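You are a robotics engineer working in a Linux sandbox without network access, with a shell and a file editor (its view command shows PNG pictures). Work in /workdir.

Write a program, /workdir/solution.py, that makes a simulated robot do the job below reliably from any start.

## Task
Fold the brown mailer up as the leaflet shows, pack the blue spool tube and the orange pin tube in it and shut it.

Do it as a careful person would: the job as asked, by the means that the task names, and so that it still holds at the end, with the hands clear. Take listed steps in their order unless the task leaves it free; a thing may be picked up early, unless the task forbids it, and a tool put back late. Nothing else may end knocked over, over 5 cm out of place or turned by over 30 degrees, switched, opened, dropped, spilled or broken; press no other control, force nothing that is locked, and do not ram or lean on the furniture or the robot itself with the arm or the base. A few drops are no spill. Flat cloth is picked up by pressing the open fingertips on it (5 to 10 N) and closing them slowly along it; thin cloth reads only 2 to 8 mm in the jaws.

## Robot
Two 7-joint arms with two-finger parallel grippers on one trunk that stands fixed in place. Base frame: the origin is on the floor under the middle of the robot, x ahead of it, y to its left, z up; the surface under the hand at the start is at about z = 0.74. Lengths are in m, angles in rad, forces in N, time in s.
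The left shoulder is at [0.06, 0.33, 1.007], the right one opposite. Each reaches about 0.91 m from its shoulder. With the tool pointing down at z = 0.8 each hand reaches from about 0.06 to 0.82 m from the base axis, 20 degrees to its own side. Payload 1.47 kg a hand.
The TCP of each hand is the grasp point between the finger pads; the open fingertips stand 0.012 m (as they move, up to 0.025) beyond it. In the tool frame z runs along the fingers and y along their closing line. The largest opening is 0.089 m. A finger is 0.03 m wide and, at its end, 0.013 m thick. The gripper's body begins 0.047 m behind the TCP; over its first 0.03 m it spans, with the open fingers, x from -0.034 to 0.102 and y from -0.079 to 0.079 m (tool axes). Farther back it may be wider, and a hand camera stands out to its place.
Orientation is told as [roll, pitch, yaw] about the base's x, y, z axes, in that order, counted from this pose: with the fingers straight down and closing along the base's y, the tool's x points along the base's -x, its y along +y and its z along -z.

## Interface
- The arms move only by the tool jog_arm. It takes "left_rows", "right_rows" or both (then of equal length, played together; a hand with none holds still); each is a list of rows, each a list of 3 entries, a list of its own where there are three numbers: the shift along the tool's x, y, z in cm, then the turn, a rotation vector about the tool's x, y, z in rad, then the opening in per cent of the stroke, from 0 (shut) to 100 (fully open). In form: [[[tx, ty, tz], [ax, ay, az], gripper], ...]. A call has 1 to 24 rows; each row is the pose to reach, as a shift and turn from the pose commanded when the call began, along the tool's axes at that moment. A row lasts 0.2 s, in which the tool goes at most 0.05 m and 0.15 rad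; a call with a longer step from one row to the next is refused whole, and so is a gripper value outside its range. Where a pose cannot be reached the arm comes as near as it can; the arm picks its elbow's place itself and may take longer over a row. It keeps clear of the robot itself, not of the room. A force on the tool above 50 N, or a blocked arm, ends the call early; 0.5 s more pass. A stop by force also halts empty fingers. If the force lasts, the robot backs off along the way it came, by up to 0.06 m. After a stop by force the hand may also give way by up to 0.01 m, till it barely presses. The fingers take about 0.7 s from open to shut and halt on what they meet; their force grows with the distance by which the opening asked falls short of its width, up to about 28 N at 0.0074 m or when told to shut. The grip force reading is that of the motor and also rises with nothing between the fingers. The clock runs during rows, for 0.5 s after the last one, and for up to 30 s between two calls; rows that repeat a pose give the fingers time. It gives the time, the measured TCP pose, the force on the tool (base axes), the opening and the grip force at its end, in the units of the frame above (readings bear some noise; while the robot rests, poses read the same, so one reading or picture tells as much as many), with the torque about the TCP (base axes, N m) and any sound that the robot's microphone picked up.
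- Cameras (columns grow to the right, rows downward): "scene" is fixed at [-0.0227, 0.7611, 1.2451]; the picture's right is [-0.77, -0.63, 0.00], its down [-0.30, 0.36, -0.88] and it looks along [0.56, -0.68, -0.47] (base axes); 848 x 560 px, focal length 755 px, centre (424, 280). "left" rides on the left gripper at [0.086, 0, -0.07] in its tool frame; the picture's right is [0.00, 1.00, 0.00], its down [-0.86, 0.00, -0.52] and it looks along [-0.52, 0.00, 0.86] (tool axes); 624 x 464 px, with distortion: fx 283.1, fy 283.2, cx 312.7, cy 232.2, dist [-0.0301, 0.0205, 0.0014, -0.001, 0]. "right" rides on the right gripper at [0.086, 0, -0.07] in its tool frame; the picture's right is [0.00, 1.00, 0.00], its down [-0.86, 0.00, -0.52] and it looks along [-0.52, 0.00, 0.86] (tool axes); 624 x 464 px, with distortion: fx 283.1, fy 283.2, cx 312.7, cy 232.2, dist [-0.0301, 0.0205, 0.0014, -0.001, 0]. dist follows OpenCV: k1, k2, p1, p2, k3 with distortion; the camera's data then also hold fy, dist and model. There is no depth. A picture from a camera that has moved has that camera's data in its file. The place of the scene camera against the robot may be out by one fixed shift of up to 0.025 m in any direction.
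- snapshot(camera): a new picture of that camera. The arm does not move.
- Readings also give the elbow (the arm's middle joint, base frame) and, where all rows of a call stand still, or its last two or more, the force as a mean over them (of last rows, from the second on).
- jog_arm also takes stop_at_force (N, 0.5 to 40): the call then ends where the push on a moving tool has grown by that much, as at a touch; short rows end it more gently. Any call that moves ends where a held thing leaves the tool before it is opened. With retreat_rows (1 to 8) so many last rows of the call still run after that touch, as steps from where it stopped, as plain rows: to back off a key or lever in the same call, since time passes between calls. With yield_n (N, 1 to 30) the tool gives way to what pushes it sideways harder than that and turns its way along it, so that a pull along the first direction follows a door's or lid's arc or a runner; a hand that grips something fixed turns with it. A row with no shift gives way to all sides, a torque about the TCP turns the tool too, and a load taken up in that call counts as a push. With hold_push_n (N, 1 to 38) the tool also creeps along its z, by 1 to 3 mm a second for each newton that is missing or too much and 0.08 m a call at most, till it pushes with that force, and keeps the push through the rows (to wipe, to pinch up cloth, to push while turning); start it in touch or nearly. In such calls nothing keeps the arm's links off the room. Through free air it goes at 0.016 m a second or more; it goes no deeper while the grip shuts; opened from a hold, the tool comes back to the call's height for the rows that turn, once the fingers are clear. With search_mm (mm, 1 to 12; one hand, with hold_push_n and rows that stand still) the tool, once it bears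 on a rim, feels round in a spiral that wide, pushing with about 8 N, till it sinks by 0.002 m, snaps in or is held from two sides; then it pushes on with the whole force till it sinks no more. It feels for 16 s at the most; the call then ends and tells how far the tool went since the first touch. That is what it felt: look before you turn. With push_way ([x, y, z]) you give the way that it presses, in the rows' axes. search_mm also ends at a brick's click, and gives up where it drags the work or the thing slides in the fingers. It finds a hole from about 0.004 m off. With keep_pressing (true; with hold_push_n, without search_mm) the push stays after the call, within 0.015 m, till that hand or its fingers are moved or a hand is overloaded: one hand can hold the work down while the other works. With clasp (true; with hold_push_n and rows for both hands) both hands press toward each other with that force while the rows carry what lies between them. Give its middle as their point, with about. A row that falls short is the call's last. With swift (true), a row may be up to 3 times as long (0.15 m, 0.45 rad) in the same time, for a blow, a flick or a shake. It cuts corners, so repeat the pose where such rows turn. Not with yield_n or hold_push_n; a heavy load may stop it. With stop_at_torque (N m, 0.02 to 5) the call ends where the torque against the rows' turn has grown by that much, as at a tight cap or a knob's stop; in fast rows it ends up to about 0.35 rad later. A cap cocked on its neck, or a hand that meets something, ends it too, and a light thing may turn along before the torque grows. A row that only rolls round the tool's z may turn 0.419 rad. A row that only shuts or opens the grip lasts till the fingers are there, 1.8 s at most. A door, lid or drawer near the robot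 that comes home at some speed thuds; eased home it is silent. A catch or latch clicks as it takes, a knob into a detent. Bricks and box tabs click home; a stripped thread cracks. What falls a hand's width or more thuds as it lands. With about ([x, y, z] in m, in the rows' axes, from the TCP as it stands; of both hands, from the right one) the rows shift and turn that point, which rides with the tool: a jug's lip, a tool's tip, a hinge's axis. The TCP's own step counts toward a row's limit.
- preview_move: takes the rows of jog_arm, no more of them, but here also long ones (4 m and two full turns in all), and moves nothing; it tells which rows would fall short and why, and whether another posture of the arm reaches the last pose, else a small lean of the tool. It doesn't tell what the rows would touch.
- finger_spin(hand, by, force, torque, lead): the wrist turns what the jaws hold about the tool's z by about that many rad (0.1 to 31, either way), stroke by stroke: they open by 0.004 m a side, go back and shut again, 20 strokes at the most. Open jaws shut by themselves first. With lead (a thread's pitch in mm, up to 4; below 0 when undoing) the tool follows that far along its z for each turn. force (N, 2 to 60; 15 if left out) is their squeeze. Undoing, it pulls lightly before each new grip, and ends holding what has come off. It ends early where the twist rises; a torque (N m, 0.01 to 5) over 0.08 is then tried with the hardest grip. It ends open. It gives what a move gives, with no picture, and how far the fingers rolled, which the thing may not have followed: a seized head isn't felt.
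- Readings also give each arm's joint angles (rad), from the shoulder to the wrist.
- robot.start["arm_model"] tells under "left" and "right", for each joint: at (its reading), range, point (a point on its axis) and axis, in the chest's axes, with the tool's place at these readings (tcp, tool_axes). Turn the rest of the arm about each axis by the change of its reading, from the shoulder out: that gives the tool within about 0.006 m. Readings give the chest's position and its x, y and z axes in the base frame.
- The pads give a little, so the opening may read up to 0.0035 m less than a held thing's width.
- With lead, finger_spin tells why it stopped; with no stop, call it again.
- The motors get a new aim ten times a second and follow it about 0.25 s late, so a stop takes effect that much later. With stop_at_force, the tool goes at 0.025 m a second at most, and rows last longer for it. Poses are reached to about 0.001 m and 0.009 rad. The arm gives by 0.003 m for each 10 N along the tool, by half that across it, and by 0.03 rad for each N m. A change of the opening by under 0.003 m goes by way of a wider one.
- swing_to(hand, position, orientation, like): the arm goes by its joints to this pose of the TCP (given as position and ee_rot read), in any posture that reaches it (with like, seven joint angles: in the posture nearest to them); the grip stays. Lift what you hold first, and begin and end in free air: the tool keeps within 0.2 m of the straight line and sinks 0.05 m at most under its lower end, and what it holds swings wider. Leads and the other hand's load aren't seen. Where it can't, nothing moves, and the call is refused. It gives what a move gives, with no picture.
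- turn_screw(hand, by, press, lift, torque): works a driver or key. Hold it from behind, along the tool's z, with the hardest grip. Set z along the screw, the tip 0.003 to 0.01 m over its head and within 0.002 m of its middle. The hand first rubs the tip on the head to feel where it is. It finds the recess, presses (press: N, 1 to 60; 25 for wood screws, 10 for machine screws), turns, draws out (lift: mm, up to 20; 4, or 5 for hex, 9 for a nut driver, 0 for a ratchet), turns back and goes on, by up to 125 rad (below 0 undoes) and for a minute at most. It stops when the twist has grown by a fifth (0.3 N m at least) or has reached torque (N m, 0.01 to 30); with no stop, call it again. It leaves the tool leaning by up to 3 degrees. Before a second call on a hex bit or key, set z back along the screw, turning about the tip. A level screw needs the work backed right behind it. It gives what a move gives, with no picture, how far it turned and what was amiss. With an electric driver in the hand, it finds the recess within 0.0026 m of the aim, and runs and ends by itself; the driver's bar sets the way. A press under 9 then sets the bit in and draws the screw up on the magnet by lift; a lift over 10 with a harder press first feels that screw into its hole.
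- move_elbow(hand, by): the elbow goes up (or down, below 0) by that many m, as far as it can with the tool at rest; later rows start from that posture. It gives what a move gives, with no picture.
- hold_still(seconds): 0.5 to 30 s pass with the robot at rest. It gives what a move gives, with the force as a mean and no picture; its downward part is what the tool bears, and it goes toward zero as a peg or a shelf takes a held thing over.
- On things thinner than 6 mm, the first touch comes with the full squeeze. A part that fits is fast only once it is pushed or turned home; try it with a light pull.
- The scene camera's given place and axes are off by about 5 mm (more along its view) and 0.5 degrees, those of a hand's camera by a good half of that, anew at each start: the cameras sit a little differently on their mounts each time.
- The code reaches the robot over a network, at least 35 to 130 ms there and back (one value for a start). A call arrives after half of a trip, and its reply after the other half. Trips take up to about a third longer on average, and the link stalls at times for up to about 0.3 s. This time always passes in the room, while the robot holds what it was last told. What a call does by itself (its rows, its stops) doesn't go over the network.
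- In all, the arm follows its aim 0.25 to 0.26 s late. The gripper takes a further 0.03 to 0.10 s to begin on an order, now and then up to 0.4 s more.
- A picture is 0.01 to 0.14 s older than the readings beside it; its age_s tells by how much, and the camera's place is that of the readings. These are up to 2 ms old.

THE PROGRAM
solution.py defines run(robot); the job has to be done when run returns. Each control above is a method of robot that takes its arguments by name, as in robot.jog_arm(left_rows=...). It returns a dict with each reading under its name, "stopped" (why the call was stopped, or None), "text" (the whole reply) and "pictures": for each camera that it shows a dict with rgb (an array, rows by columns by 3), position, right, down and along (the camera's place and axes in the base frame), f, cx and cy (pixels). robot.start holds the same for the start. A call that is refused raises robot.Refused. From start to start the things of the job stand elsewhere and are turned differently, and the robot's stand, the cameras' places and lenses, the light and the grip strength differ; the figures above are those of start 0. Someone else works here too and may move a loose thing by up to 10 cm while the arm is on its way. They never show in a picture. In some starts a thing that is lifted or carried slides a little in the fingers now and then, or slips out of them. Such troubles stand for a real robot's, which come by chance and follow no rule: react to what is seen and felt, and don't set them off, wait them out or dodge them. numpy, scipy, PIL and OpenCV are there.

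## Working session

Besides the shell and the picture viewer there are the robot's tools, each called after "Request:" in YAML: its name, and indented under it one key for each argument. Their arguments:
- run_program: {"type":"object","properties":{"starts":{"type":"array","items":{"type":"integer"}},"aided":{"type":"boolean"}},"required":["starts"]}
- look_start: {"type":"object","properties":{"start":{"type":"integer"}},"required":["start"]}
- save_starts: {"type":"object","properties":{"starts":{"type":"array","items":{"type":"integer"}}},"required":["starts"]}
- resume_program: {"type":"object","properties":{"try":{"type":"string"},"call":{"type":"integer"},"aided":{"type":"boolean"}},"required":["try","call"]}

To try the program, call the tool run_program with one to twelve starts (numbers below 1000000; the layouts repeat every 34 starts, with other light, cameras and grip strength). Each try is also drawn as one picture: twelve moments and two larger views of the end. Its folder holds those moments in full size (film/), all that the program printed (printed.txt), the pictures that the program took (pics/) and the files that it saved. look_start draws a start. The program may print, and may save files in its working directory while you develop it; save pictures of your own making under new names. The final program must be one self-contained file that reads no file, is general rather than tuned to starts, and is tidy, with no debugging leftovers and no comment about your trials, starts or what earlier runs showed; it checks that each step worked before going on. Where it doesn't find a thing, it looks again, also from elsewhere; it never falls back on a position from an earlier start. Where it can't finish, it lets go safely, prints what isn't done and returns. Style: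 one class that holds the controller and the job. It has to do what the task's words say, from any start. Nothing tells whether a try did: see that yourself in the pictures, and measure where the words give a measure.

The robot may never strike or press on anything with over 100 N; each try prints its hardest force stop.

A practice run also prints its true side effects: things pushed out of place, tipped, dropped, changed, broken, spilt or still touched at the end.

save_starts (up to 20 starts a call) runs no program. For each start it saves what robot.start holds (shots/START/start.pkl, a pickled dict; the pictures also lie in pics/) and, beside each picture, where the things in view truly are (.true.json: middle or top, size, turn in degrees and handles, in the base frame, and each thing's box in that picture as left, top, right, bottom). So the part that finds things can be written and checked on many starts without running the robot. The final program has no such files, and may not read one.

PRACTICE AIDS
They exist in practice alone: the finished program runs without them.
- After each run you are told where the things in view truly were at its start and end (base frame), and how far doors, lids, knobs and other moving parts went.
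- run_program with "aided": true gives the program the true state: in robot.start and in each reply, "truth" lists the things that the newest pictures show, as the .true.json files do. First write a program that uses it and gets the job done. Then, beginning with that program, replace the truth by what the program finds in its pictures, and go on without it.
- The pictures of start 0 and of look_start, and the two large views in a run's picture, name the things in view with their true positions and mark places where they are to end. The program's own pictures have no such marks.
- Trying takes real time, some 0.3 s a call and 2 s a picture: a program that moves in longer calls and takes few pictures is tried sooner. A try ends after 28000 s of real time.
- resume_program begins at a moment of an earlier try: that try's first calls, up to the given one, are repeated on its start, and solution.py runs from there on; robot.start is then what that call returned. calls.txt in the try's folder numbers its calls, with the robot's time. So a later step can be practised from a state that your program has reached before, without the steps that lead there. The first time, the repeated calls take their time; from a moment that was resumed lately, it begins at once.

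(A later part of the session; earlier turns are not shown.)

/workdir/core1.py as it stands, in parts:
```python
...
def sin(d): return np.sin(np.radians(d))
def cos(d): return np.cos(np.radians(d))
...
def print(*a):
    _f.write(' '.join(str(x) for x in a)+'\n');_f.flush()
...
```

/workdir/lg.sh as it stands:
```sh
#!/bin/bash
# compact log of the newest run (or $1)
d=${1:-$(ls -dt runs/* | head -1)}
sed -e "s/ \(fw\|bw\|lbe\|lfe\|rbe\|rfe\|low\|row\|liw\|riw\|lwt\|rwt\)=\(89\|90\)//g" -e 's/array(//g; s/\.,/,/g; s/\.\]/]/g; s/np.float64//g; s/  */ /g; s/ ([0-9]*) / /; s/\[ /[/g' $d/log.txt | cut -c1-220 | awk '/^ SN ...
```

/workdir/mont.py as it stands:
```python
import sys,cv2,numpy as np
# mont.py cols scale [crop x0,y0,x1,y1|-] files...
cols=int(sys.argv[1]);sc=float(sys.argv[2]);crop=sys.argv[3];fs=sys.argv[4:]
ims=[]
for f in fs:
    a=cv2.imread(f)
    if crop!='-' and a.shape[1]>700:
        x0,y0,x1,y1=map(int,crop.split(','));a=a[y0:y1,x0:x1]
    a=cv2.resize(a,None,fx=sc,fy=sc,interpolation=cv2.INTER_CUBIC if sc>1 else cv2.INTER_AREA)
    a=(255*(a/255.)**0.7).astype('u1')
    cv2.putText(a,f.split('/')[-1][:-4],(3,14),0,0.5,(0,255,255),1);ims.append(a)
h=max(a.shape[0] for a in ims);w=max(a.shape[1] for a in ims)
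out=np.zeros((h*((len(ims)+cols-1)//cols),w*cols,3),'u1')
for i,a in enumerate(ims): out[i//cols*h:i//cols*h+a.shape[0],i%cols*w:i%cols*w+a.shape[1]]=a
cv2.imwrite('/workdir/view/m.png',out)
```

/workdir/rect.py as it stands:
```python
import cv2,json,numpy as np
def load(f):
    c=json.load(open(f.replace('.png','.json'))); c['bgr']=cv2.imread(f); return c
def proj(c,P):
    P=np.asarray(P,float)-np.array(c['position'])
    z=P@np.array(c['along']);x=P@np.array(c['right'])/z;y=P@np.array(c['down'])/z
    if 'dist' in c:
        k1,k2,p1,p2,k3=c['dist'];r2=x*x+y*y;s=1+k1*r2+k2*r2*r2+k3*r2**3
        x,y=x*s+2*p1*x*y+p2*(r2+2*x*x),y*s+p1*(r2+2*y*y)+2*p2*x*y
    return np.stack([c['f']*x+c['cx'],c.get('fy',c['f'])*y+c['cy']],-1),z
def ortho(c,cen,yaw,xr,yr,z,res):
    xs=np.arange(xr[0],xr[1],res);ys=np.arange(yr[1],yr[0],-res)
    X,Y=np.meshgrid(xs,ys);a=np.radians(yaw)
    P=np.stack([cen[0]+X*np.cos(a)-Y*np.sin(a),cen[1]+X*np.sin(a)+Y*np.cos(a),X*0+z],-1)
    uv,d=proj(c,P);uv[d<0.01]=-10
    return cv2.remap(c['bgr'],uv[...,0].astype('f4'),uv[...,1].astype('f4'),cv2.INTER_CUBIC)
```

```bash
cd /workdir && cat shots/25/pics/000_scene.true.json | head -c 5000; echo; cat shots/25/pics/000_scene.json; echo; cat shots/25/pics/000_left.json; python -c "import cv2,scipy,numpy,sys;print(cv2.__version__,scipy.__version__,numpy.__version__,sys.version)"
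```

```text
{"time_s": 0.0, "things": [{"name": "brown mailer", "centre": [0.514, -0.014, 0.741], "size": [0.176, 0.103, 0.003], "yaw": -81.0, "tilt": 0, "foot_top_z": [0.74, 0.743], "box": [345, 316, 463, 383]}, {"name": "blue spool tube", "centre": [0.513, 0.349, 0.753], "size": [0.11, 0.026, 0.026], "yaw": -176.0, "tilt": 0, "foot_top_z": [0.74, 0.766], "box": [163, 472, 294, 538]}, {"name": "brown mailer inside", "top": [0.518, -0.013, 0.743], "size": [0.132, 0.076], "yaw": -81.0}, {"name": "orange pin tube", "centre": [0.488, -0.274, 0.753], "size": [0.082, 0.026, 0.026], "yaw": 28.0, "tilt": 0, "foot_top_z": [0.74, 0.766], "box": [466, 267, 521, 288]}, {"name": "brown mailer left inner wall", "centre": [0.485, 0.166, 0.741], "handles": [[0.482, 0.187, 0.741]], "moves": "turns", "axis": [0.99, 0.16, 0.0], "pivot": [0.49, 0.138, 0.741], "now": -0.0, "shut_open": [90.0, 0.0], "box": [309, 399, 415, 440]}, {"name": "brown mailer left wall top", "centre": [0.49, 0.135, 0.741], "moves": "turns", "axis": [0.99, 0.16, 0.0], "pivot": [0.491, 0.131, 0.741], "now": -0.0, "shut_open": [90.0, 0.0], "box": [327, 396, 416, 410]}, {"name": "brown mailer left back ear", "centre": [0.576, 0.105, 0.741], "handles": [[0.569, 0.121, 0.741]], "moves": "turns", "axis": [0.99, 0.16, 0.0], "pivot": [0.581, 0.083, 0.741], "now": 0.0, "shut_open": [90.0, 0.0], "box": [294, 366, 343, 391]}, {"name": "brown mailer left outer wall", "centre": [0.495, 0.102, 0.741], "moves": "turns", "axis": [0.99, 0.16, 0.0], "pivot": [0.5, 0.073, 0.741], "now": -0.0, "shut_open": [90.0, 0.0], "box": [325, 372, 432, 409]}, {"name": "brown mailer left lid wing", "centre": [0.657, 0.109, 0.741], "handles": [[0.664, 0.131, 0.741]], "moves": "turns", "axis": [0.99, 0.16, 0.0], "pivot": [0.659, 0.087, 0.741], "now":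 0.0, "shut_open": [90.0, 0.0], "box": [223, 355, 298, 379]}, {"name": "brown mailer right front ear", "centre": [0.453, -0.133, 0.741], "handles": [[0.46, -0.149, 0.741]], "moves": "turns", "axis": [-0.99, -0.16, 0.0], "pivot": [0.447, -0.111, 0.741], "now": -0.0, "shut_open": [90.0, 0.0], "box": [464, 311, 505, 328]}, {"name": "brown mailer right wall top", "centre": [0.539, -0.163, 0.741], "moves": "turns", "axis": [-0.99, -0.16, 0.0], "pivot": [0.538, -0.159, 0.741], "now": -0.0, "shut_open": [90.0, 0.0], "box": [402, 299, 469, 307]}, {"name": "brown mailer right outer wall", "centre": [0.534, -0.131, 0.741], "moves": "turns", "axis": [-0.99, -0.16, 0.0], "pivot": [0.529, -0.101, 0.741], "now": -0.0, "shut_open": [90.0, 0.0], "box": [388, 300, 471, 323]}, {"name": "brown mailer right inner wall", "centre": [0.544, -0.195, 0.741], "handles": [[0.547, -0.216, 0.741]], "moves": "turns", "axis": [-0.99, -0.16, 0.0], "pivot": [0.539, -0.166, 0.741], "now": -0.0, "shut_open": [90.0, 0.0], "box": [403, 286, 474, 305]}, {"name": "brown mailer front wall", "centre": [0.435, -0.027, 0.741], "moves": "turns", "axis": [-0.16, 0.99, 0.0], "pivot": [0.464, -0.022, 0.741], "now": 0.0, "shut_open": [90.0, 0.0], "box": [432, 324, 505, 388]}, {"name": "brown mailer left front ear", "centre": [0.419, 0.079, 0.741], "handles": [[0.42, 0.096, 0.741]], "moves": "turns", "axis": [0.99, 0.16, 0.0], "pivot": [0.42, 0.056, 0.741], "now": -0.0, "shut_open": [90.0, 0.0], "box": [426, 381, 482, 407]}, {"name": "brown mailer back wall", "centre": [0.595, -0.001, 0.741], "moves": "turns", "axis": [0.16, -0.99, 0.0], "pivot": [0.565, -0.006, 0.741], "now": -0.0, "shut_open": [90.0, 0.0], "box": [298, 313, 387, 372]}]}
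{"position": [0.1717, 0.7747, 1.1324], "right": [-0.921, -0.3897, 0.0], "down": [-0.1317, 0.3113, -0.9412], "along": [0.3667, -0.8668, -0.338], "f": 753.3, "cx": 424.0, "cy": 280.0, "age_s": 0.054}
{"position": [0.4827, 0.257, 1.0518], "right": [-0.0026, 1.0, 0.0003], "down": [0.8556, 0.0021, 0.5175], "along": [0.5175, 0.0016, -0.8556], "f": 283.1, "cx": 312.7, "cy": 232.2, "fy": 283.2, "dist": [-0.0301, 0.0205, 0.0014, -0.001, 0], "model": "radial", "age_s": 0.026}4.12.0 1.16.1 2.3.5 3.13.15 (main, Aug  5 2026, 12:25:43) [GCC 15.3.0]
```

```bash
cd /workdir && python mont.py 4 0.5 - shots/{0,1,2,3,4,5,6,7,8,9,10,11,12,13,14,15}/pics/000_scene.png && cp view/m.png view/a.png && python mont.py 4 0.5 - shots/{16,17,18,19,20,21,22,23,24,25,26,27,28,29,30,31,32,33}/pics/000_scene.png && cp view/m.png view/b.png
```

```text
(no output)
```

View /workdir/view/a.png

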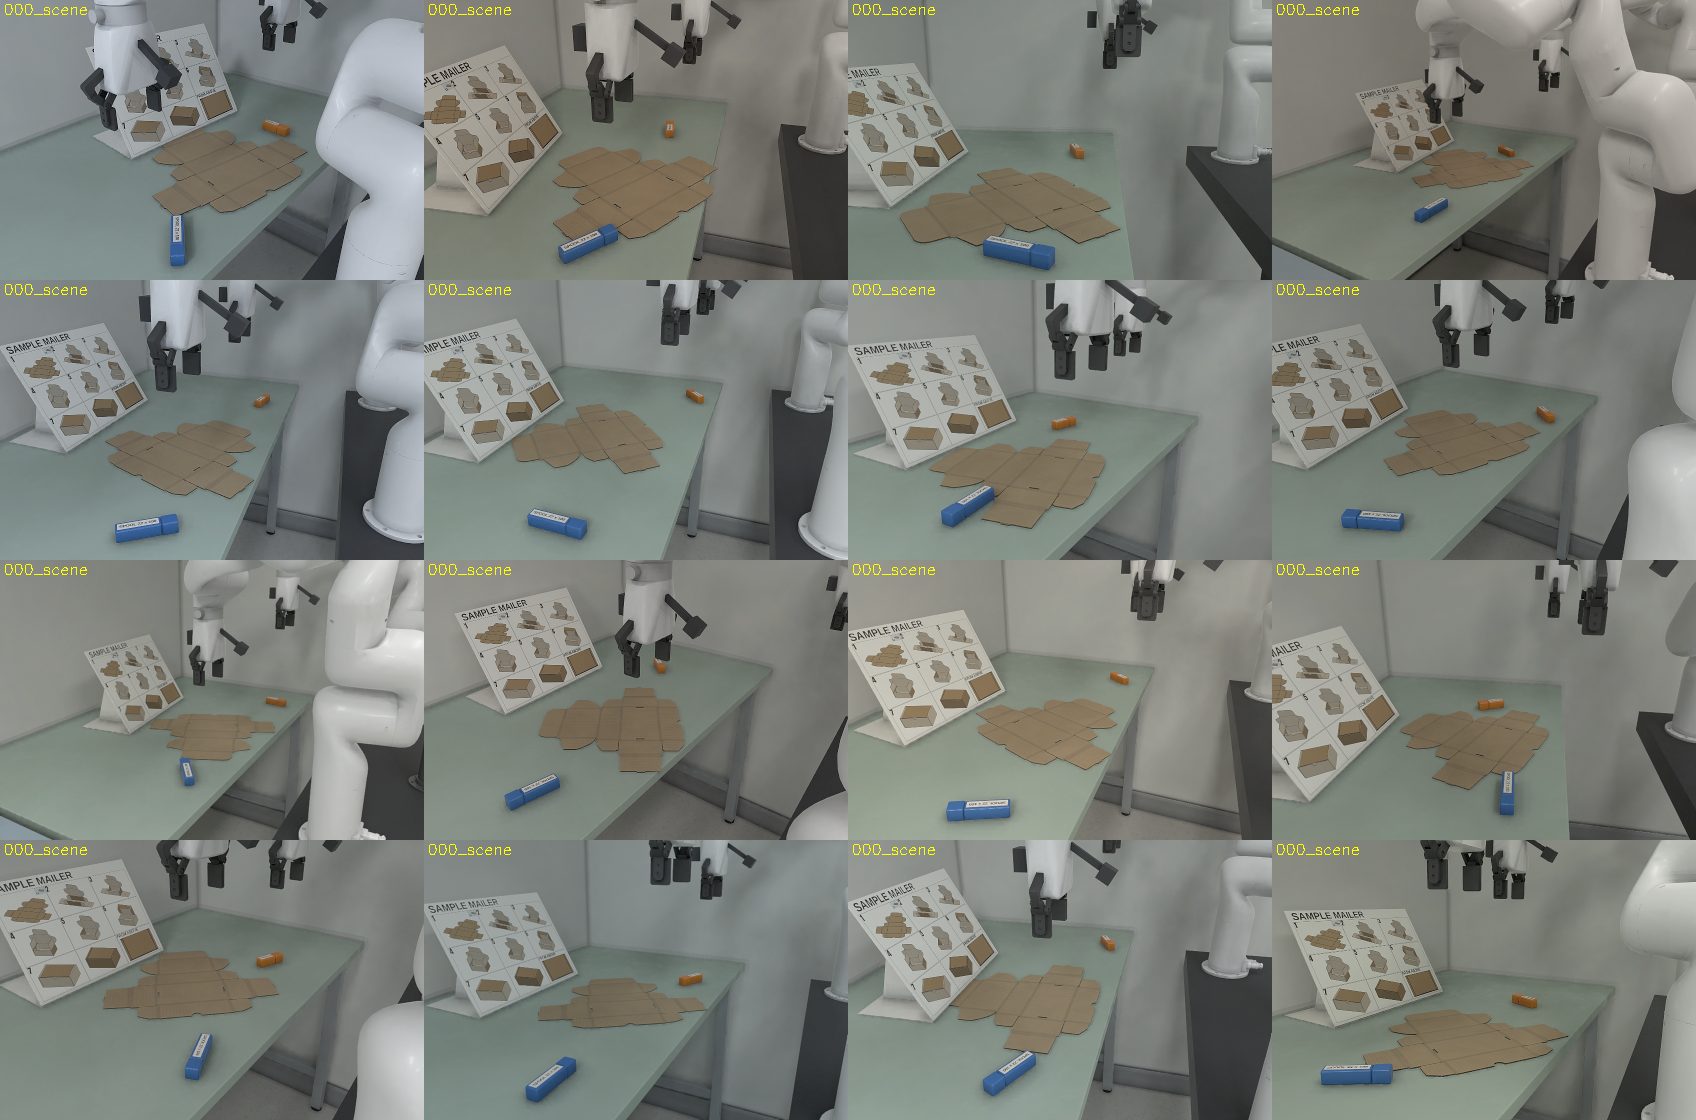

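View /workdir/view/b.png

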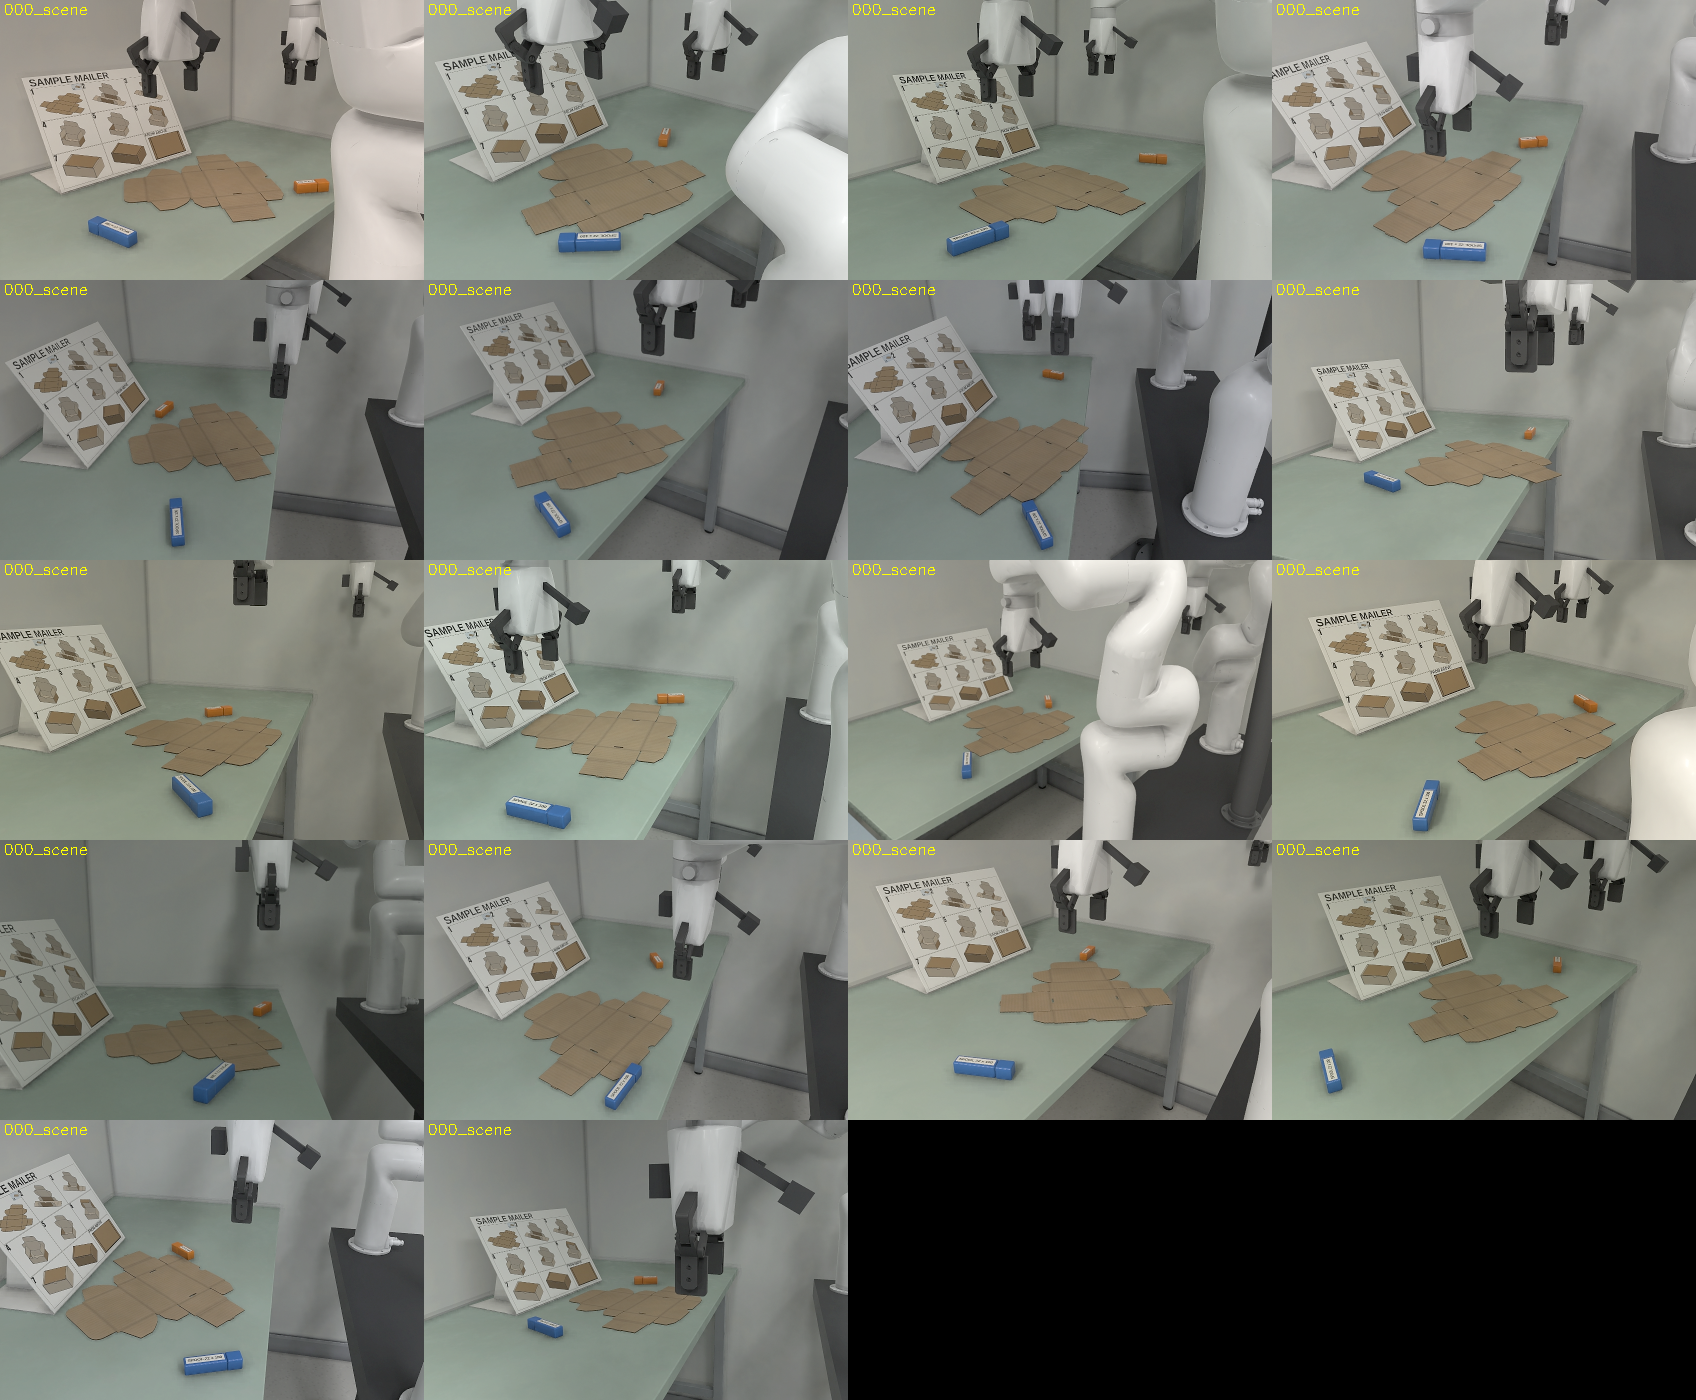

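```bash
cd /workdir && python mont.py 4 0.65 - shots/{0,1,2,20,22,28,16,33}/pics/000_{left,right}.png && ls runs/035_start25 runs/035_start25/pics | head -30; python - <<'E'
import json,pickle,numpy as np
for i in range(34):
    T={}
    for c in ('scene','left','right'):
        for t in json.load(open(f'shots/{i}/pics/000_{c}.true.json'))['things']:T[t['name']]=t
    s=pickle.load(open(f'shots/{i}/start.pkl','rb'))
    f=lambda n:'(%4.0f %4.0f %4.0f)'%(-1000*T[n]['centre'][1],1000*T[n]['centre'][0],(T[n]['yaw']+270)%360-180) if n in T else '-'
    print(i,f('brown mailer'),f('blue spool tube'),f('orange pin tube'),np.round(s['left_position'],2),np.round(s['right_position'],2),np.round(s['left_ee_rot'],2),np.round(s['pictures']['scene']['position'],2))
E
```

```text
runs/035_start25:
calls.txt
film
film.png
log.txt
pics
printed.txt
q.txt
solution.py

runs/035_start25/pics:
077_right.json
077_right.png
078_right.json
078_right.png
081_right.json
081_right.png
084_right.json
084_right.png
086_right.json
086_right.png
088_right.json
088_right.png
090_right.json
090_right.png
093_right.json
093_right.png
099_right.json
099_right.png
101_right.json
0 (-126  440  -12) (-394  382 -136) ( 125  481  -93) [0.47 0.39 0.98] [ 0.46 -0.06  1.02] [0. 0. 0.] [-0.02  0.76  1.25]
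1 ( -58  478  -30) (-263  525  -37) ( 290  496   11) [0.49 0.22 1.01] [ 0.43 -0.18  1.01] [ 0. -0.  0.] [0.29 0.75 1.2 ]
2 ( -21  578   40) (-268  564 -105) ( 318  512 -163) [0.41 0.21 1.05] [ 0.43 -0.18  1.01] [0. 0. 0.] [0.46 0.79 1.05]
3 (  39  614  -32) (-287  547  178) ( 266  614   62) [0.54 0.21 0.99] [ 0.42 -0.19  1.03] [ 0. -0.  0.] [-0.03  1.01  1.2 ]
4 (-262  564 -109) (-524  487  -55) ( 202  438  -11) [0.44 0.46 1.02] [0.46 0.04 1.02] [0. 0. 0.] [0.2  0.98 1.18]
5 ( -72  593   41) (-472  541  -91) ( 264  418   40) [0.39 0.25 1.07] [ 0.38 -0.08  1.07] [0. 0. 0.] [0.24 0.93 1.2 ]
6 (-113  608   16) (-321  630 -175) ( 180  758  -15) [0.46 0.24 1.  ] [ 0.57 -0.2   0.98] [0. 0. 0.] [0.2  0.72 1.08]
7 (  56  572  -25) (-307  535  115) ( 337  474 -132) [0.44 0.13 1.03] [ 0.41 -0.22  1.06] [0. 0. 0.] [0.06 0.71 1.18]
8 (  95  561  115) (-246  448   40) ( 422  449  -96) [0.44 0.15 0.98] [ 0.38 -0.27  1.08] [0. 0. 0.] [-0.05  1.01  1.23]
9 (  84  602   37) (-279  602  167) ( 426  768 -132) [0.45 0.1  1.01] [ 0.25 -0.56  0.98] [0. 0. 0.] [0.07 0.65 1.27]
10 (-181  656 -113) (-512  611  116) ( 298  542   51) [0.38 0.27 1.08] [ 0.46 -0.08  1.04] [0. 0. 0.] [0.29 0.94 1.17]
11 ( 183  570  -17) ( -41  511 -175) ( 406  619  119) [0.39 0.04 1.08] [ 0.44 -0.4   1.05] [0. 0. 0.] [0.44 0.62 1.16]
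12 (  25  595  -45) (-175  417 -158) ( 293  519  -21) [0.44 0.14 1.06] [ 0.43 -0.17  1.02] [0. 0. 0.] [0.07 0.62 1.2 ]
13 ( -41  589  -54) (-408  534    1) ( 247  501  153) [0.39 0.25 1.08] [ 0.43 -0.17  1.02] [0. 0. 0.] [0.16 0.85 1.1 ]
14 (  27  492    2) (-264  482  156) ( 441  416 -153) [0.43 0.17 1.01] [ 0.39 -0.25  1.08] [0. 0. 0.] [0.25 0.76 1.19]
15 (-203  458  -35) (-433  544  -59) ( 143  483   65) [0.41 0.34 1.06] [0.46 0.02 1.05] [0. 0. 0.] [0.1  0.86 1.03]
16 (  -1  547   55) (-357  531   99) (  89  361  -37) [0.47 0.25 1.02] [ 0.47 -0.19  0.99] [ 0. -0.  0.] [-0.05  0.72  1.12]
17 (-142  519  -14) (-309  427  136) ( 138  622 -149) [0.4  0.35 1.07] [ 0.46 -0.07  0.99] [-0. -0.  0.] [-0.    0.66  1.19]
18 (   6  524   79) (-330  476  -16) ( 321  413  -69) [0.47 0.25 1.  ] [ 0.58 -0.29  1.01] [ 0. -0.  0.] [0.01 0.77 1.07]
19 ( -42  553  -16) (-258  466  105) ( 249  441  -59) [0.46 0.26 0.98] [ 0.37 -0.11  1.07] [ 0. -0.  0.] [0.23 0.75 1.19]
20 ( 105  602   31) (-266  622   20) ( 208  817   -9) [0.45 0.1  0.99] [ 0.41 -0.21  1.02] [0. 0. 0.] [0.44 0.77 1.25]
21 (-148  603  -31) (-383  545   67) ( 263  663   18) [0.36 0.29 1.08] [ 0.37 -0.12  1.08] [0. 0. 0.] [0.16 0.73 1.2 ]
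22 (-183  474  -29) (-409  413   31) ( 335  483   70) [0.38 0.27 1.08] [ 0.49 -0.02  1.01] [0. 0. 0.] [0.31 0.9  1.27]
23 ( -20  577   57) (-309  769   72) ( 253  539 -178) [0.34 0.61 1.07] [ 0.38 -0.11  1.08] [0. 0. 0.] [0.24 1.04 1.09]
24 (  59  544   -7) (-253  507 -133) ( 270  635  -48) [0.44 0.16 1.07] [ 0.26 -0.54  1.04] [0. 0. 0.] [0.28 0.78 1.05]
25 (  14  514    9) (-349  513  -86) ( 274  488  118) [0.57 0.26 0.98] [ 0.43 -0.17  1.04] [ 0. -0.  0.] [0.17 0.77 1.13]
26 (  -4  616   -5) (-285  562 -129) ( 231  714 -134) [0.42 0.19 1.05] [ 0.28 -0.53  1.06] [0. 0. 0.] [-0.25  0.83  1.32]
27 (  39  463   -9) (-308  458   40) ( 283  499 -115) [0.44 0.15 1.  ] [ 0.58 -0.31  0.98] [0. 0. 0.] [-0.    0.65  1.16]
28 (  59  528   23) (-220  518  158) ( 251  419  -25) [0.44 0.16 1.01] [ 0.43 -0.17  1.08] [0. 0. 0.] [0.48 0.82 1.03]
29 (-236  626  -12) (-398  531   -7) ( 179  650   36) [0.44 0.31 1.01] [ 0.46 -0.02  1.07] [0. 0. 0.] [0.32 0.87 1.27]
30 (   4  532  -50) (-352  527  -66) ( 275  691   11) [0.42 0.19 1.01] [ 0.28 -0.53  1.05] [0. 0. 0.] [0.08 0.73 1.18]
31 (  83  619  -19) (-319  697   68) ( 432  635 -151) [0.45 0.1  1.04] [ 0.42 -0.2   1.03] [0. 0. 0.] [0.12 0.58 1.2 ]
32 (  -7  605   55) (-287  444  -69) ( 157  618   51) [0.41 0.22 1.05] [ 0.42 -0.2   1.08] [0. 0. 0.] [0.34 0.8  1.25]
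33 ( -14  605   -6) (-292  789   71) ( 217  718  111) [0.34 0.61 0.99] [ 0.43 -0.16  1.05] [0. 0. 0.] [0.24 1.03 1.08]
```

View /workdir/view/m.png

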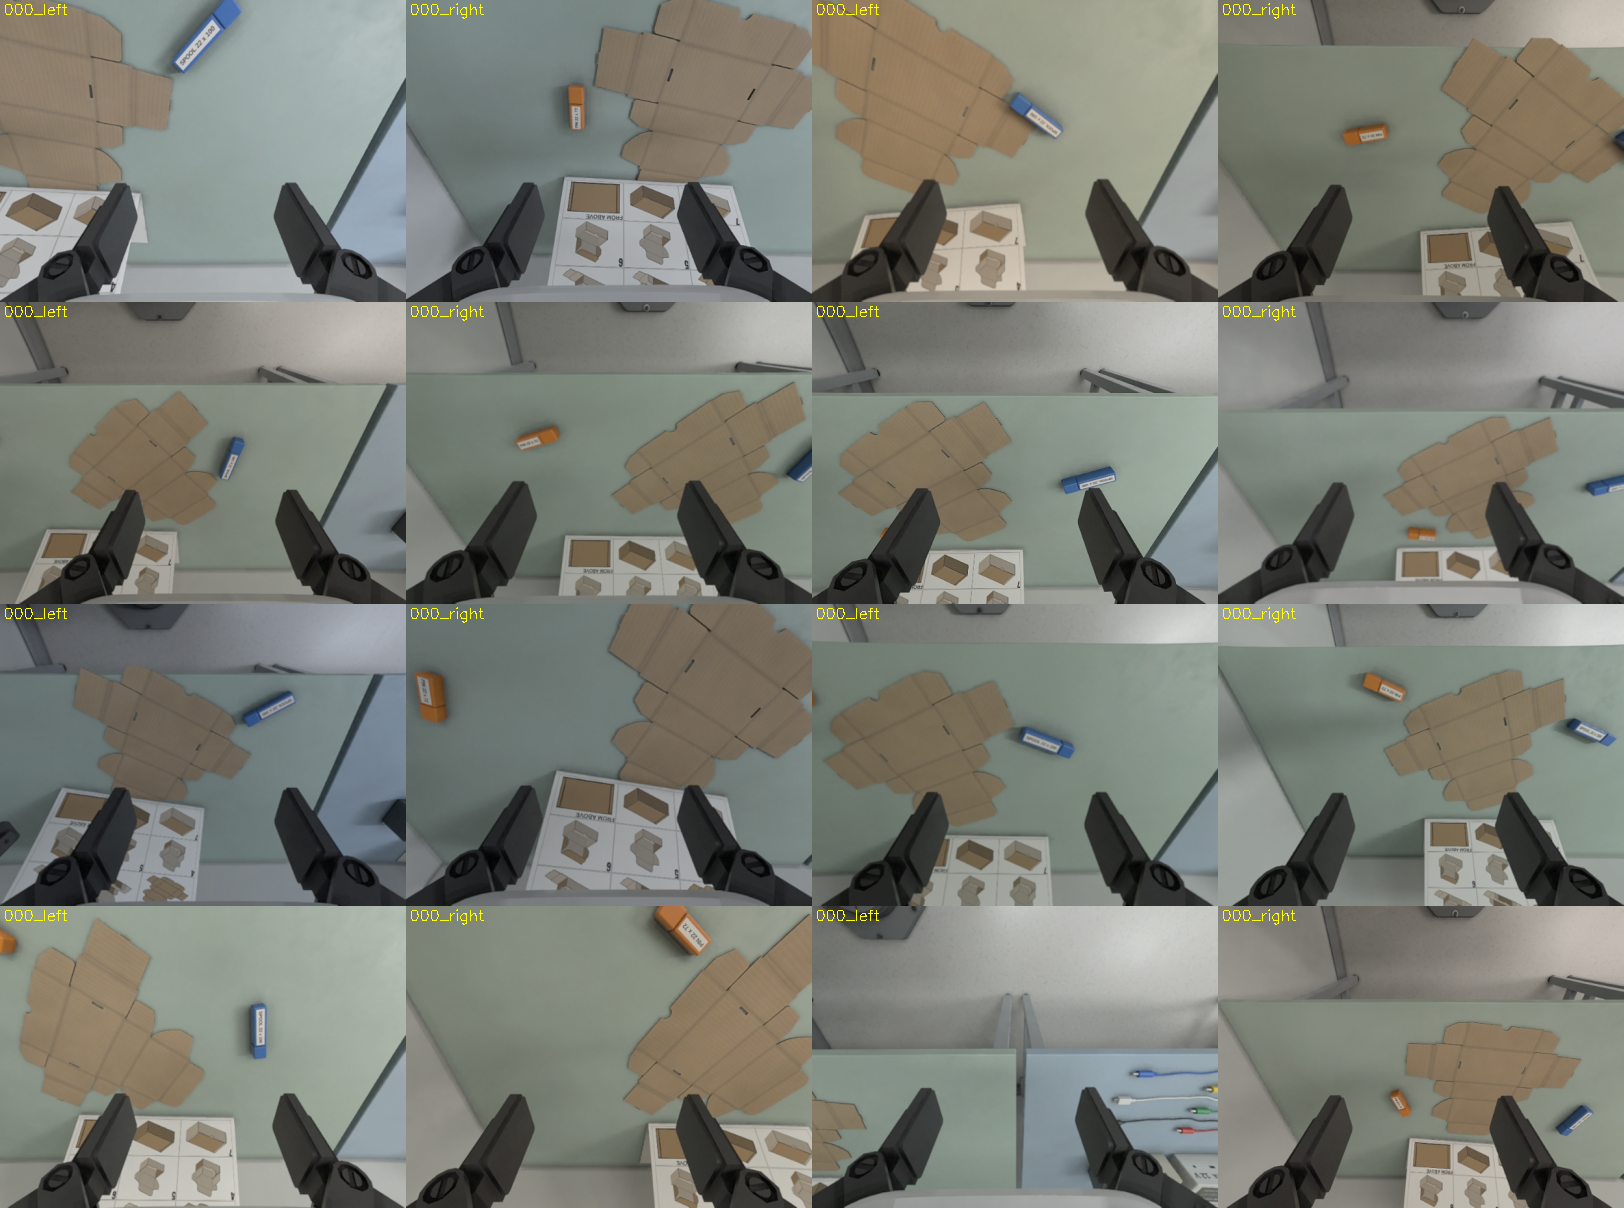

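```bash
cd /workdir && for r in 030 032 033 035 036 038 041; do echo $r $(ls runs/${r}_*/pics | grep png | sed 's/.png//; s/_scene/s/; s/_left/l/; s/_right/r/' | tr '\n' ' '); done; ./lg.sh runs/035_start25 | grep SNAP | cut -c1-110 | head -40
```

```text
030 018l 026r 028r 032r 034l 038l 043r 045r 049r 055l 057r 060s
032 051r 052l 058l 061r 063r 065r 069r 075r 079r 081r 083r 085r 089r 092r 094r 097r 099r 101r 105r 107r 109r 114r 116r 118r 121r 123r 125r 127r 131r 133r 135r 136s
033 051r 052l 058l 061r 063r 065r 069r 075r 079r 081r 083r 086r 088r 092r 095r 097r 100r 102r 108r 110r 114r 117r 119r 122r 125r 127r 130r 133r 135r 138r 140r 142r 144r 146r 150r 152r 154r 155s
035 077r 078r 081r 084r 086r 088r 090r 093r 099r 101r 105r 109r 111r 116r 118r 120r 122r 127r 130r 133r 135r 138r 140r 143r 145r 147r 149r 151r 155r 157r 159r 160s 162r 169l 172l 174l 176l 178l 181l 183l 189l 191l 194l 198l 200l 204l 206l 209l 211l 215l 219l 221l 223l 226l 228l 231l 233l 235l 237l 239l 242l 244l 246l 247s
036 232l 233l 235l 237l 239l 242l 244l 246l 250l 252l 254l 255s
038 258s 259l 266s 271l 274r 276r 277s 279r 280s 282r 283s 286s 291r 299s 300r 305l 309l 310s 312l 313s 315l 316s 319s 320l 323s 328r 332r 333s 335r 336s 338r 339s 342s 343r 348s 350s 352s 356r 360s 362s 364s 367s 370s 372s 374s 376s 378s 381s 383s 385s 389s 391s
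041 363r 364r 366r 370s 372s 374s 376s 378s 380s 382s 384s 386s 388s 390s 393s 396s 398s
 SNAP r ([-36, 419, 2]), 2.0, 0) bw=84 rbe=-8
 SNAP r ([0, 0, 2]), 1.0, 0) bw=84 lbe=21 rbe=-8
 SNAP r ([0, 0, 2]), 0.0, 0) bw=84 lbe=30 rbe=-8
 SNAP r ([-1, -3, 5]), 2.0, 4) bw=95 fw=94 lbe=38 rbe=-8
 SNAP r ([1, 1, 2]), 0.0, 0) bw=88 lbe=95 rbe=-8
 SNAP r ([1, 1, 2]), 0.0, 0) bw=87 lbe=108 rbe=-8
 SNAP rel r ([1, 1, 2]), 0.0, 0) bw=81 lbe=55 rbe=-8
 SNAP r ([1, 2, 2]), 0.0, 0) bw=80 lbe=104 rbe=-8
 SNAP r ([1, 2, 2]), 0.0, 0) bw=76 lbe=146
 SNAP rel r ([1, 1, 2]), 0.0, 0) bw=76 lbe=85 rbe=-8
 SNAP r ([0, 1, 2]), 0.0, 0) bw=91 lbe=85 rbe=-8
 SNAP rel r ([0, 1, 2]), 0.0, 0) bw=86 rbe=-8
 SNAP r ([1, 3, 2]), -1.0, 0) bw=85 lbe=85 lfe=23 rbe=-8
 SNAP r ([1, 2, 2]), 0.0, 0) bw=85 lbe=85 lfe=99 rbe=-8
 SNAP r ([1, 1, 2]), 0.0, 0) bw=85 lbe=85 lfe=162 rbe=-8
 SNAP rel r ([1, 2, 2]), 0.0, 0) bw=85 lbe=85 lfe=85 rbe=-8
 SNAP r ([1, -0, 17]), 0.0, 7) bw=84 fw=85 lfe=85 rbe=-8 row=3
 SNAP r ([-1, 1, 2]), 0.0, 0) bw=83 lbe=85 lfe=85 liw=8 low=33 lwt=9 rbe=-8
 SNAP r ([-1, 1, 2]), 0.0, 0) bw=83 liw=7 lwt=9 rbe=-8
 SNAP rel r ([-1, 1, 2]), 0.0, 0) bw=83 lbe=85 lfe=86 low=46 rbe=-8
 SNAP r ([0, 0, 2]), 0.0, 0) bw=83 liw=3 low=87 lwt=4 rbe=-8
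 SNAP r ([-0, -1, 2]), 0.0, 0) bw=83 liw=13 lwt=34
 SNAP r ([-1, 0, 2]), 0.0, 0) bw=83 liw=10 lwt=78
 SNAP r ([-0, -1, 1]), 0.0, 0) bw=84 lbe=95 liw=46
 SNAP r ([-0, -1, 1]), 0.0, 0) bw=84 liw=77 lwt=87 rbe=-8
 SNAP r ([-0, -1, 1]), 0.0, 0) bw=84 liw=106 lwt=74 rbe=-8
 SNAP rel r ([-0, -1, 2]), 0.0, 0) bw=84 liw=103 lwt=76
 SNAP r ([-0, -1, 1]), 0.0, 0) bw=84 liw=97 lwt=82
 SNAP r ([-0, -1, 1]), 0.0, 0) bw=84
 SNAP done r ([-0, -1, 2]), 0.0, 0) bw=84
 SNAP s ([-0, -1, 2]), 0.0, 0) bw=84
 SNAP free r ([1, -1, 1]), 0.0, 0)
 SNAP l ([0, 1, 2]), 0.0, 0) bw=84
 SNAP l ([1, -0, 2]), 0.0, 0) bw=84 rbe=20
 SNAP l ([1, -0, 2]), 0.0, 0) bw=84 rbe=29
 SNAP l ([1, -1, 3]), -1.0, 1) bw=91 fw=91 rbe=52
 SNAP l ([0, 0, 3]), 0.0, 1) bw=91 fw=91 rbe=102
 SNAP l ([0, 1, 3]), 0.0, 1) bw=91 fw=91 rbe=120
 SNAP rel l ([0, 1, 2]), 0.0, 0) bw=91 rbe=62
 SNAP l ([0, 1, 2]), 0.0, 0) bw=91 rbe=110
```

```bash
cd /workdir && p=runs/035_start25/pics; q=runs/038_start25/pics; python mont.py 4 0.72 250,120,650,450 runs/030_start25/pics/{034_left,038_left,049_right}.png runs/033_start25/pics/{052_left,058_left,075_right}.png $p/{077_right,105_right,122_right,135_right,159_right,160_scene,162_right}.png $q/{299_scene,300_right,339_scene}.png
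```

```text
(no output)
```

View /workdir/view/m.png

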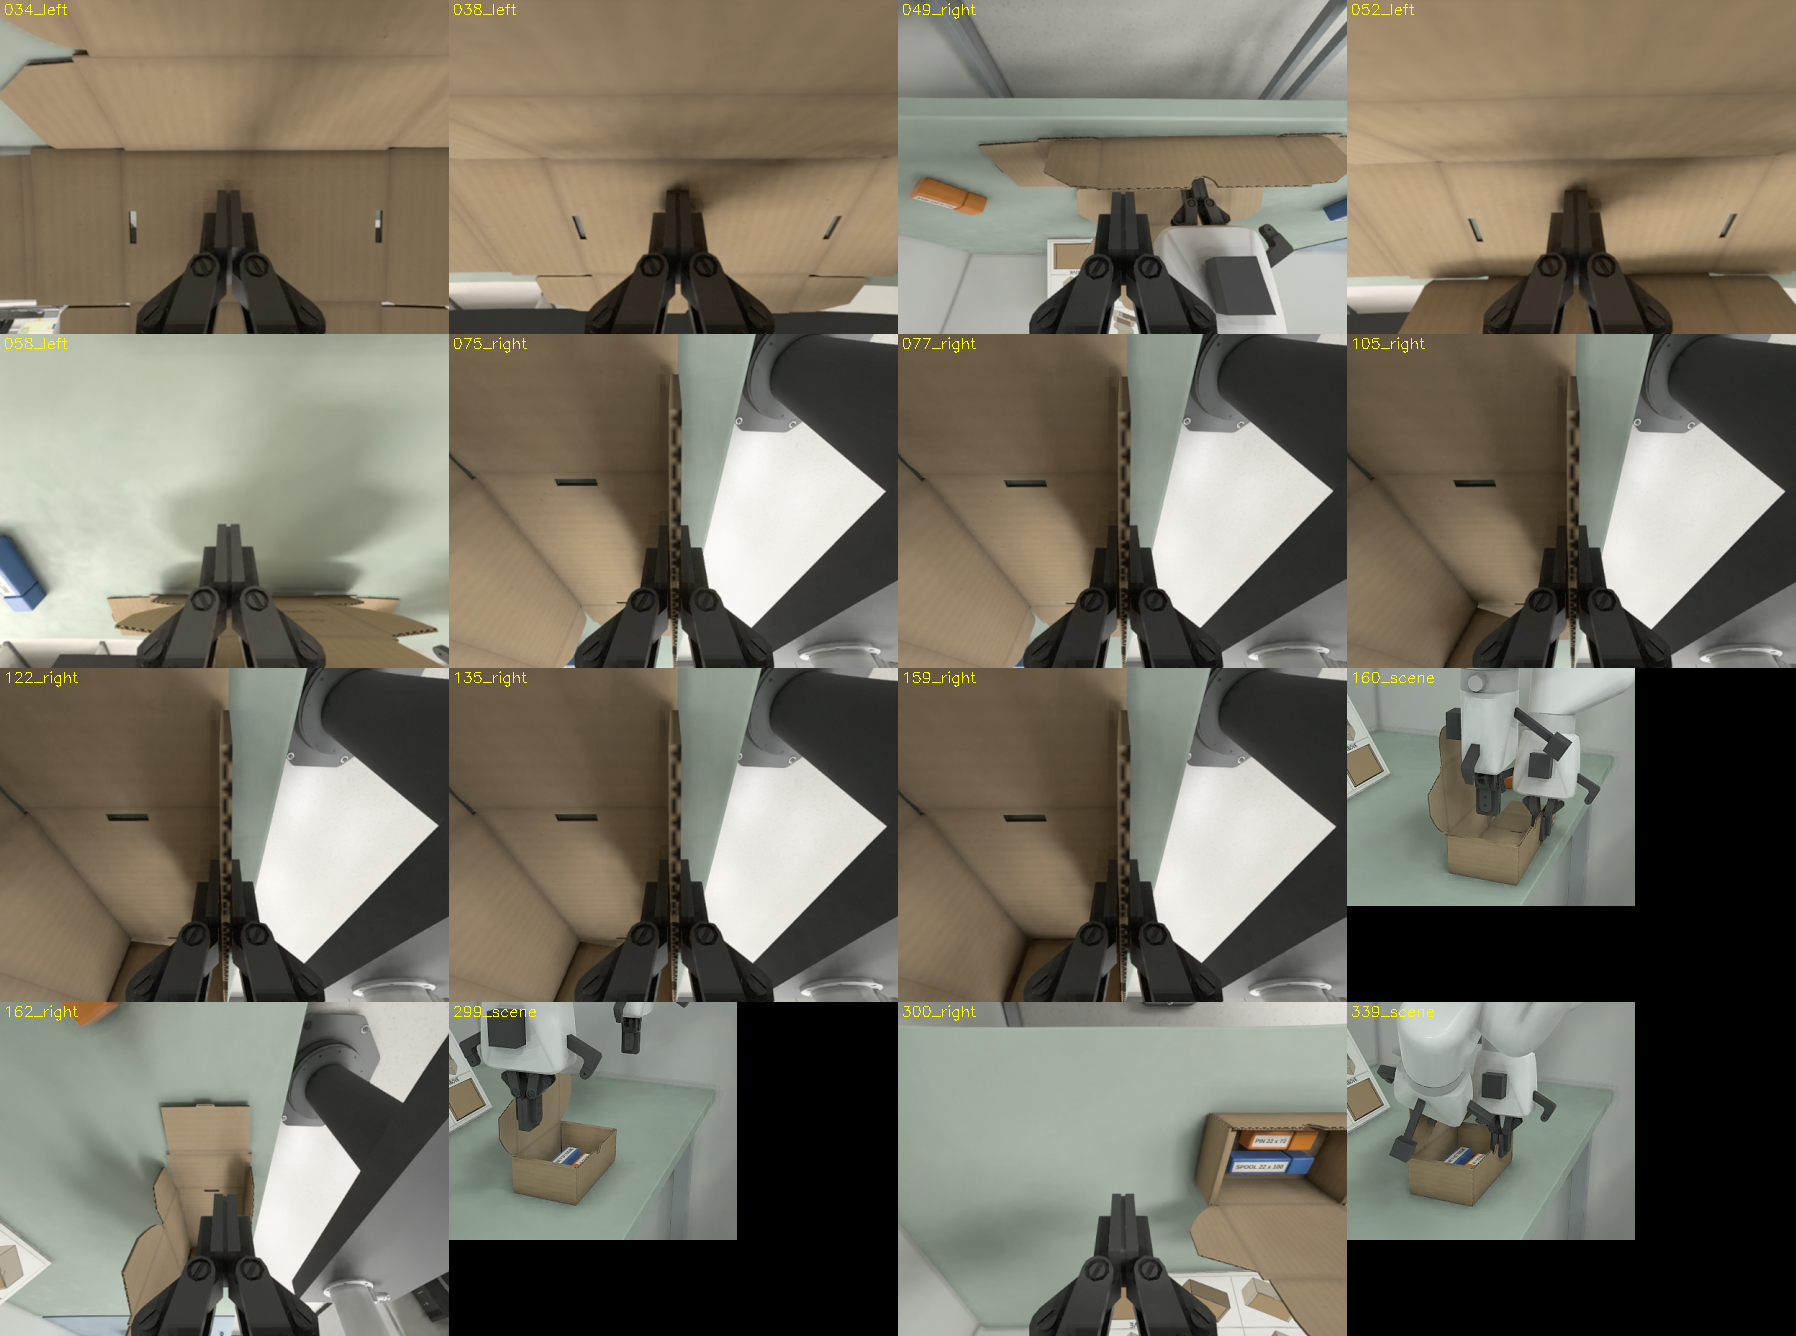

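```bash
cd /workdir && cat > tr.py <<'E'
import json,pickle,numpy as np
def things(i):
    T={}
    for c in ('scene','left','right'):
        for t in json.load(open(f'shots/{i}/pics/000_{c}.true.json'))['things']:T[t['name']]=t
    return T
def room(p): return np.array([-p[1],p[0],p[2]-.74])*1000
def pose(t): return np.r_[room(t['centre'])[:2],(t['yaw']+270)%360-180]
def start(i): return pickle.load(open(f'shots/{i}/start.pkl','rb'))
E
python - <<'E'
from tr import *
import rect,cv2
np.set_printoptions(precision=2,suppress=True,linewidth=200)
print({(str(things(i)['brown mailer']['size']),str(things(i)['brown mailer']['foot_top_z']),str(things(i)['blue spool tube']['size']),str(things(i)['orange pin tube']['size'])) for i in range(34)})
print(set(n for i in range(34) for n in things(i) if not n.startswith('brown')))
s=start(0);print(s.keys(),s['pictures']['left'].keys(),s['left_position'],s['left_ee_rot'])
out={k:[] for k in('card','table','blue','orange')}
for i in range(34):
    s=start(i);T=things(i)
    for c,p in s['pictures'].items():
        im=p['rgb'].astype(float)+1
        def col(P,r=3):
            uv,z=rect.proj(p,P);uv=np.round(uv).astype(int);ok=(uv[:,0]>=0)&(uv[:,1]>=0)&(uv[:,0]<im.shape[1])&(uv[:,1]<im.shape[0])
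            if ok.sum()<len(P)*.6:return [np.nan]*3
            v=im[uv[ok,1],uv[ok,0]];v=v[v.max(1)>50];return np.median(np.c_[np.log(v[:,0]/v[:,1]),np.log(v[:,1]/v[:,2]),v[:,1]],0) if len(v) else [np.nan]*3
        m=np.array(T['brown mailer']['centre']);g=np.random.rand(300,3)*2-1
        out['card'].append(col(m+g*[.05,.05,0]))
        a=g[:,0]*np.pi;out['table'].append(col(m+np.c_[.05*g[:,1],.3*np.sign(g[:,0])+.05*g[:,0],0*a]))
        for n,k in(('blue spool tube','blue'),('orange pin tube','orange')):
            x0=T[n]['centre'];y=np.radians(T[n]['yaw']);out[k].append(col(x0+g[:,:1]*[np.cos(y),np.sin(y),0]*.04+g*.012))
for k,v in out.items():v=np.array(v);print(k,np.nanpercentile(v,[0,5,50,95,100],axis=0).T)
d=np.array(out['card'])-np.array(out['table']);print(np.nanpercentile(d,[0,5,50,95,100],axis=0).T)
E
```

```text
{('[0.176, 0.103, 0.003]', '[0.74, 0.743]', '[0.11, 0.026, 0.026]', '[0.082, 0.026, 0.026]'), ('[0.176, 0.103, 0.003]', '[0.74, 0.745]', '[0.11, 0.026, 0.026]', '[0.082, 0.026, 0.026]'), ('[0.176, 0.103, 0.003]', '[0.74, 0.744]', '[0.11, 0.026, 0.026]', '[0.082, 0.026, 0.026]')}
{'blue spool tube', 'leaflet', 'orange pin tube'}
dict_keys(['stopped', 'text', 't', 'left_position', 'left_ee_rot', 'left_wrist_force', 'left_wrist_torque', 'left_finger_gap', 'left_grip_force', 'left_joint angles', 'left_elbow', 'right_position', 'right_ee_rot', 'right_wrist_force', 'right_wrist_torque', 'right_finger_gap', 'right_grip_force', 'right_joint angles', 'right_elbow', 'chest position', 'chest axes', 'pictures', 'arm_model']) dict_keys(['position', 'right', 'down', 'along', 'f', 'cx', 'cy', 'fy', 'dist', 'model', 'age_s', 'rgb']) [0.4717, 0.3933, 0.9835] [0.0, 0.0, 0.0]
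card [[  0.06   0.12   0.17   0.23   0.26]
 [  0.2    0.22   0.31   0.37   0.42]
 [ 58.    70.    85.   112.   118.  ]]
table [[ -0.23  -0.17  -0.12  -0.07  -0.05]
 [  0.     0.03   0.11   0.17   0.19]
 [ 57.    81.   106.   135.65 159.  ]]
blue [[ -0.72  -0.68  -0.24  -0.01   0.08]
 [ -0.59  -0.57  -0.29   0.08   0.13]
 [ 37.    47.25  77.   124.   158.  ]]
orange [[ -0.11   0.     0.51   0.65   0.72]
 [  0.08   0.15   0.63   1.16   1.32]
 [ 48.    52.    71.   100.8  120.5 ]]
[[  0.27   0.28   0.29   0.3    0.3 ]
 [  0.17   0.19   0.2    0.21   0.22]
 [-55.   -43.   -20.5   -2.     4.  ]]
```

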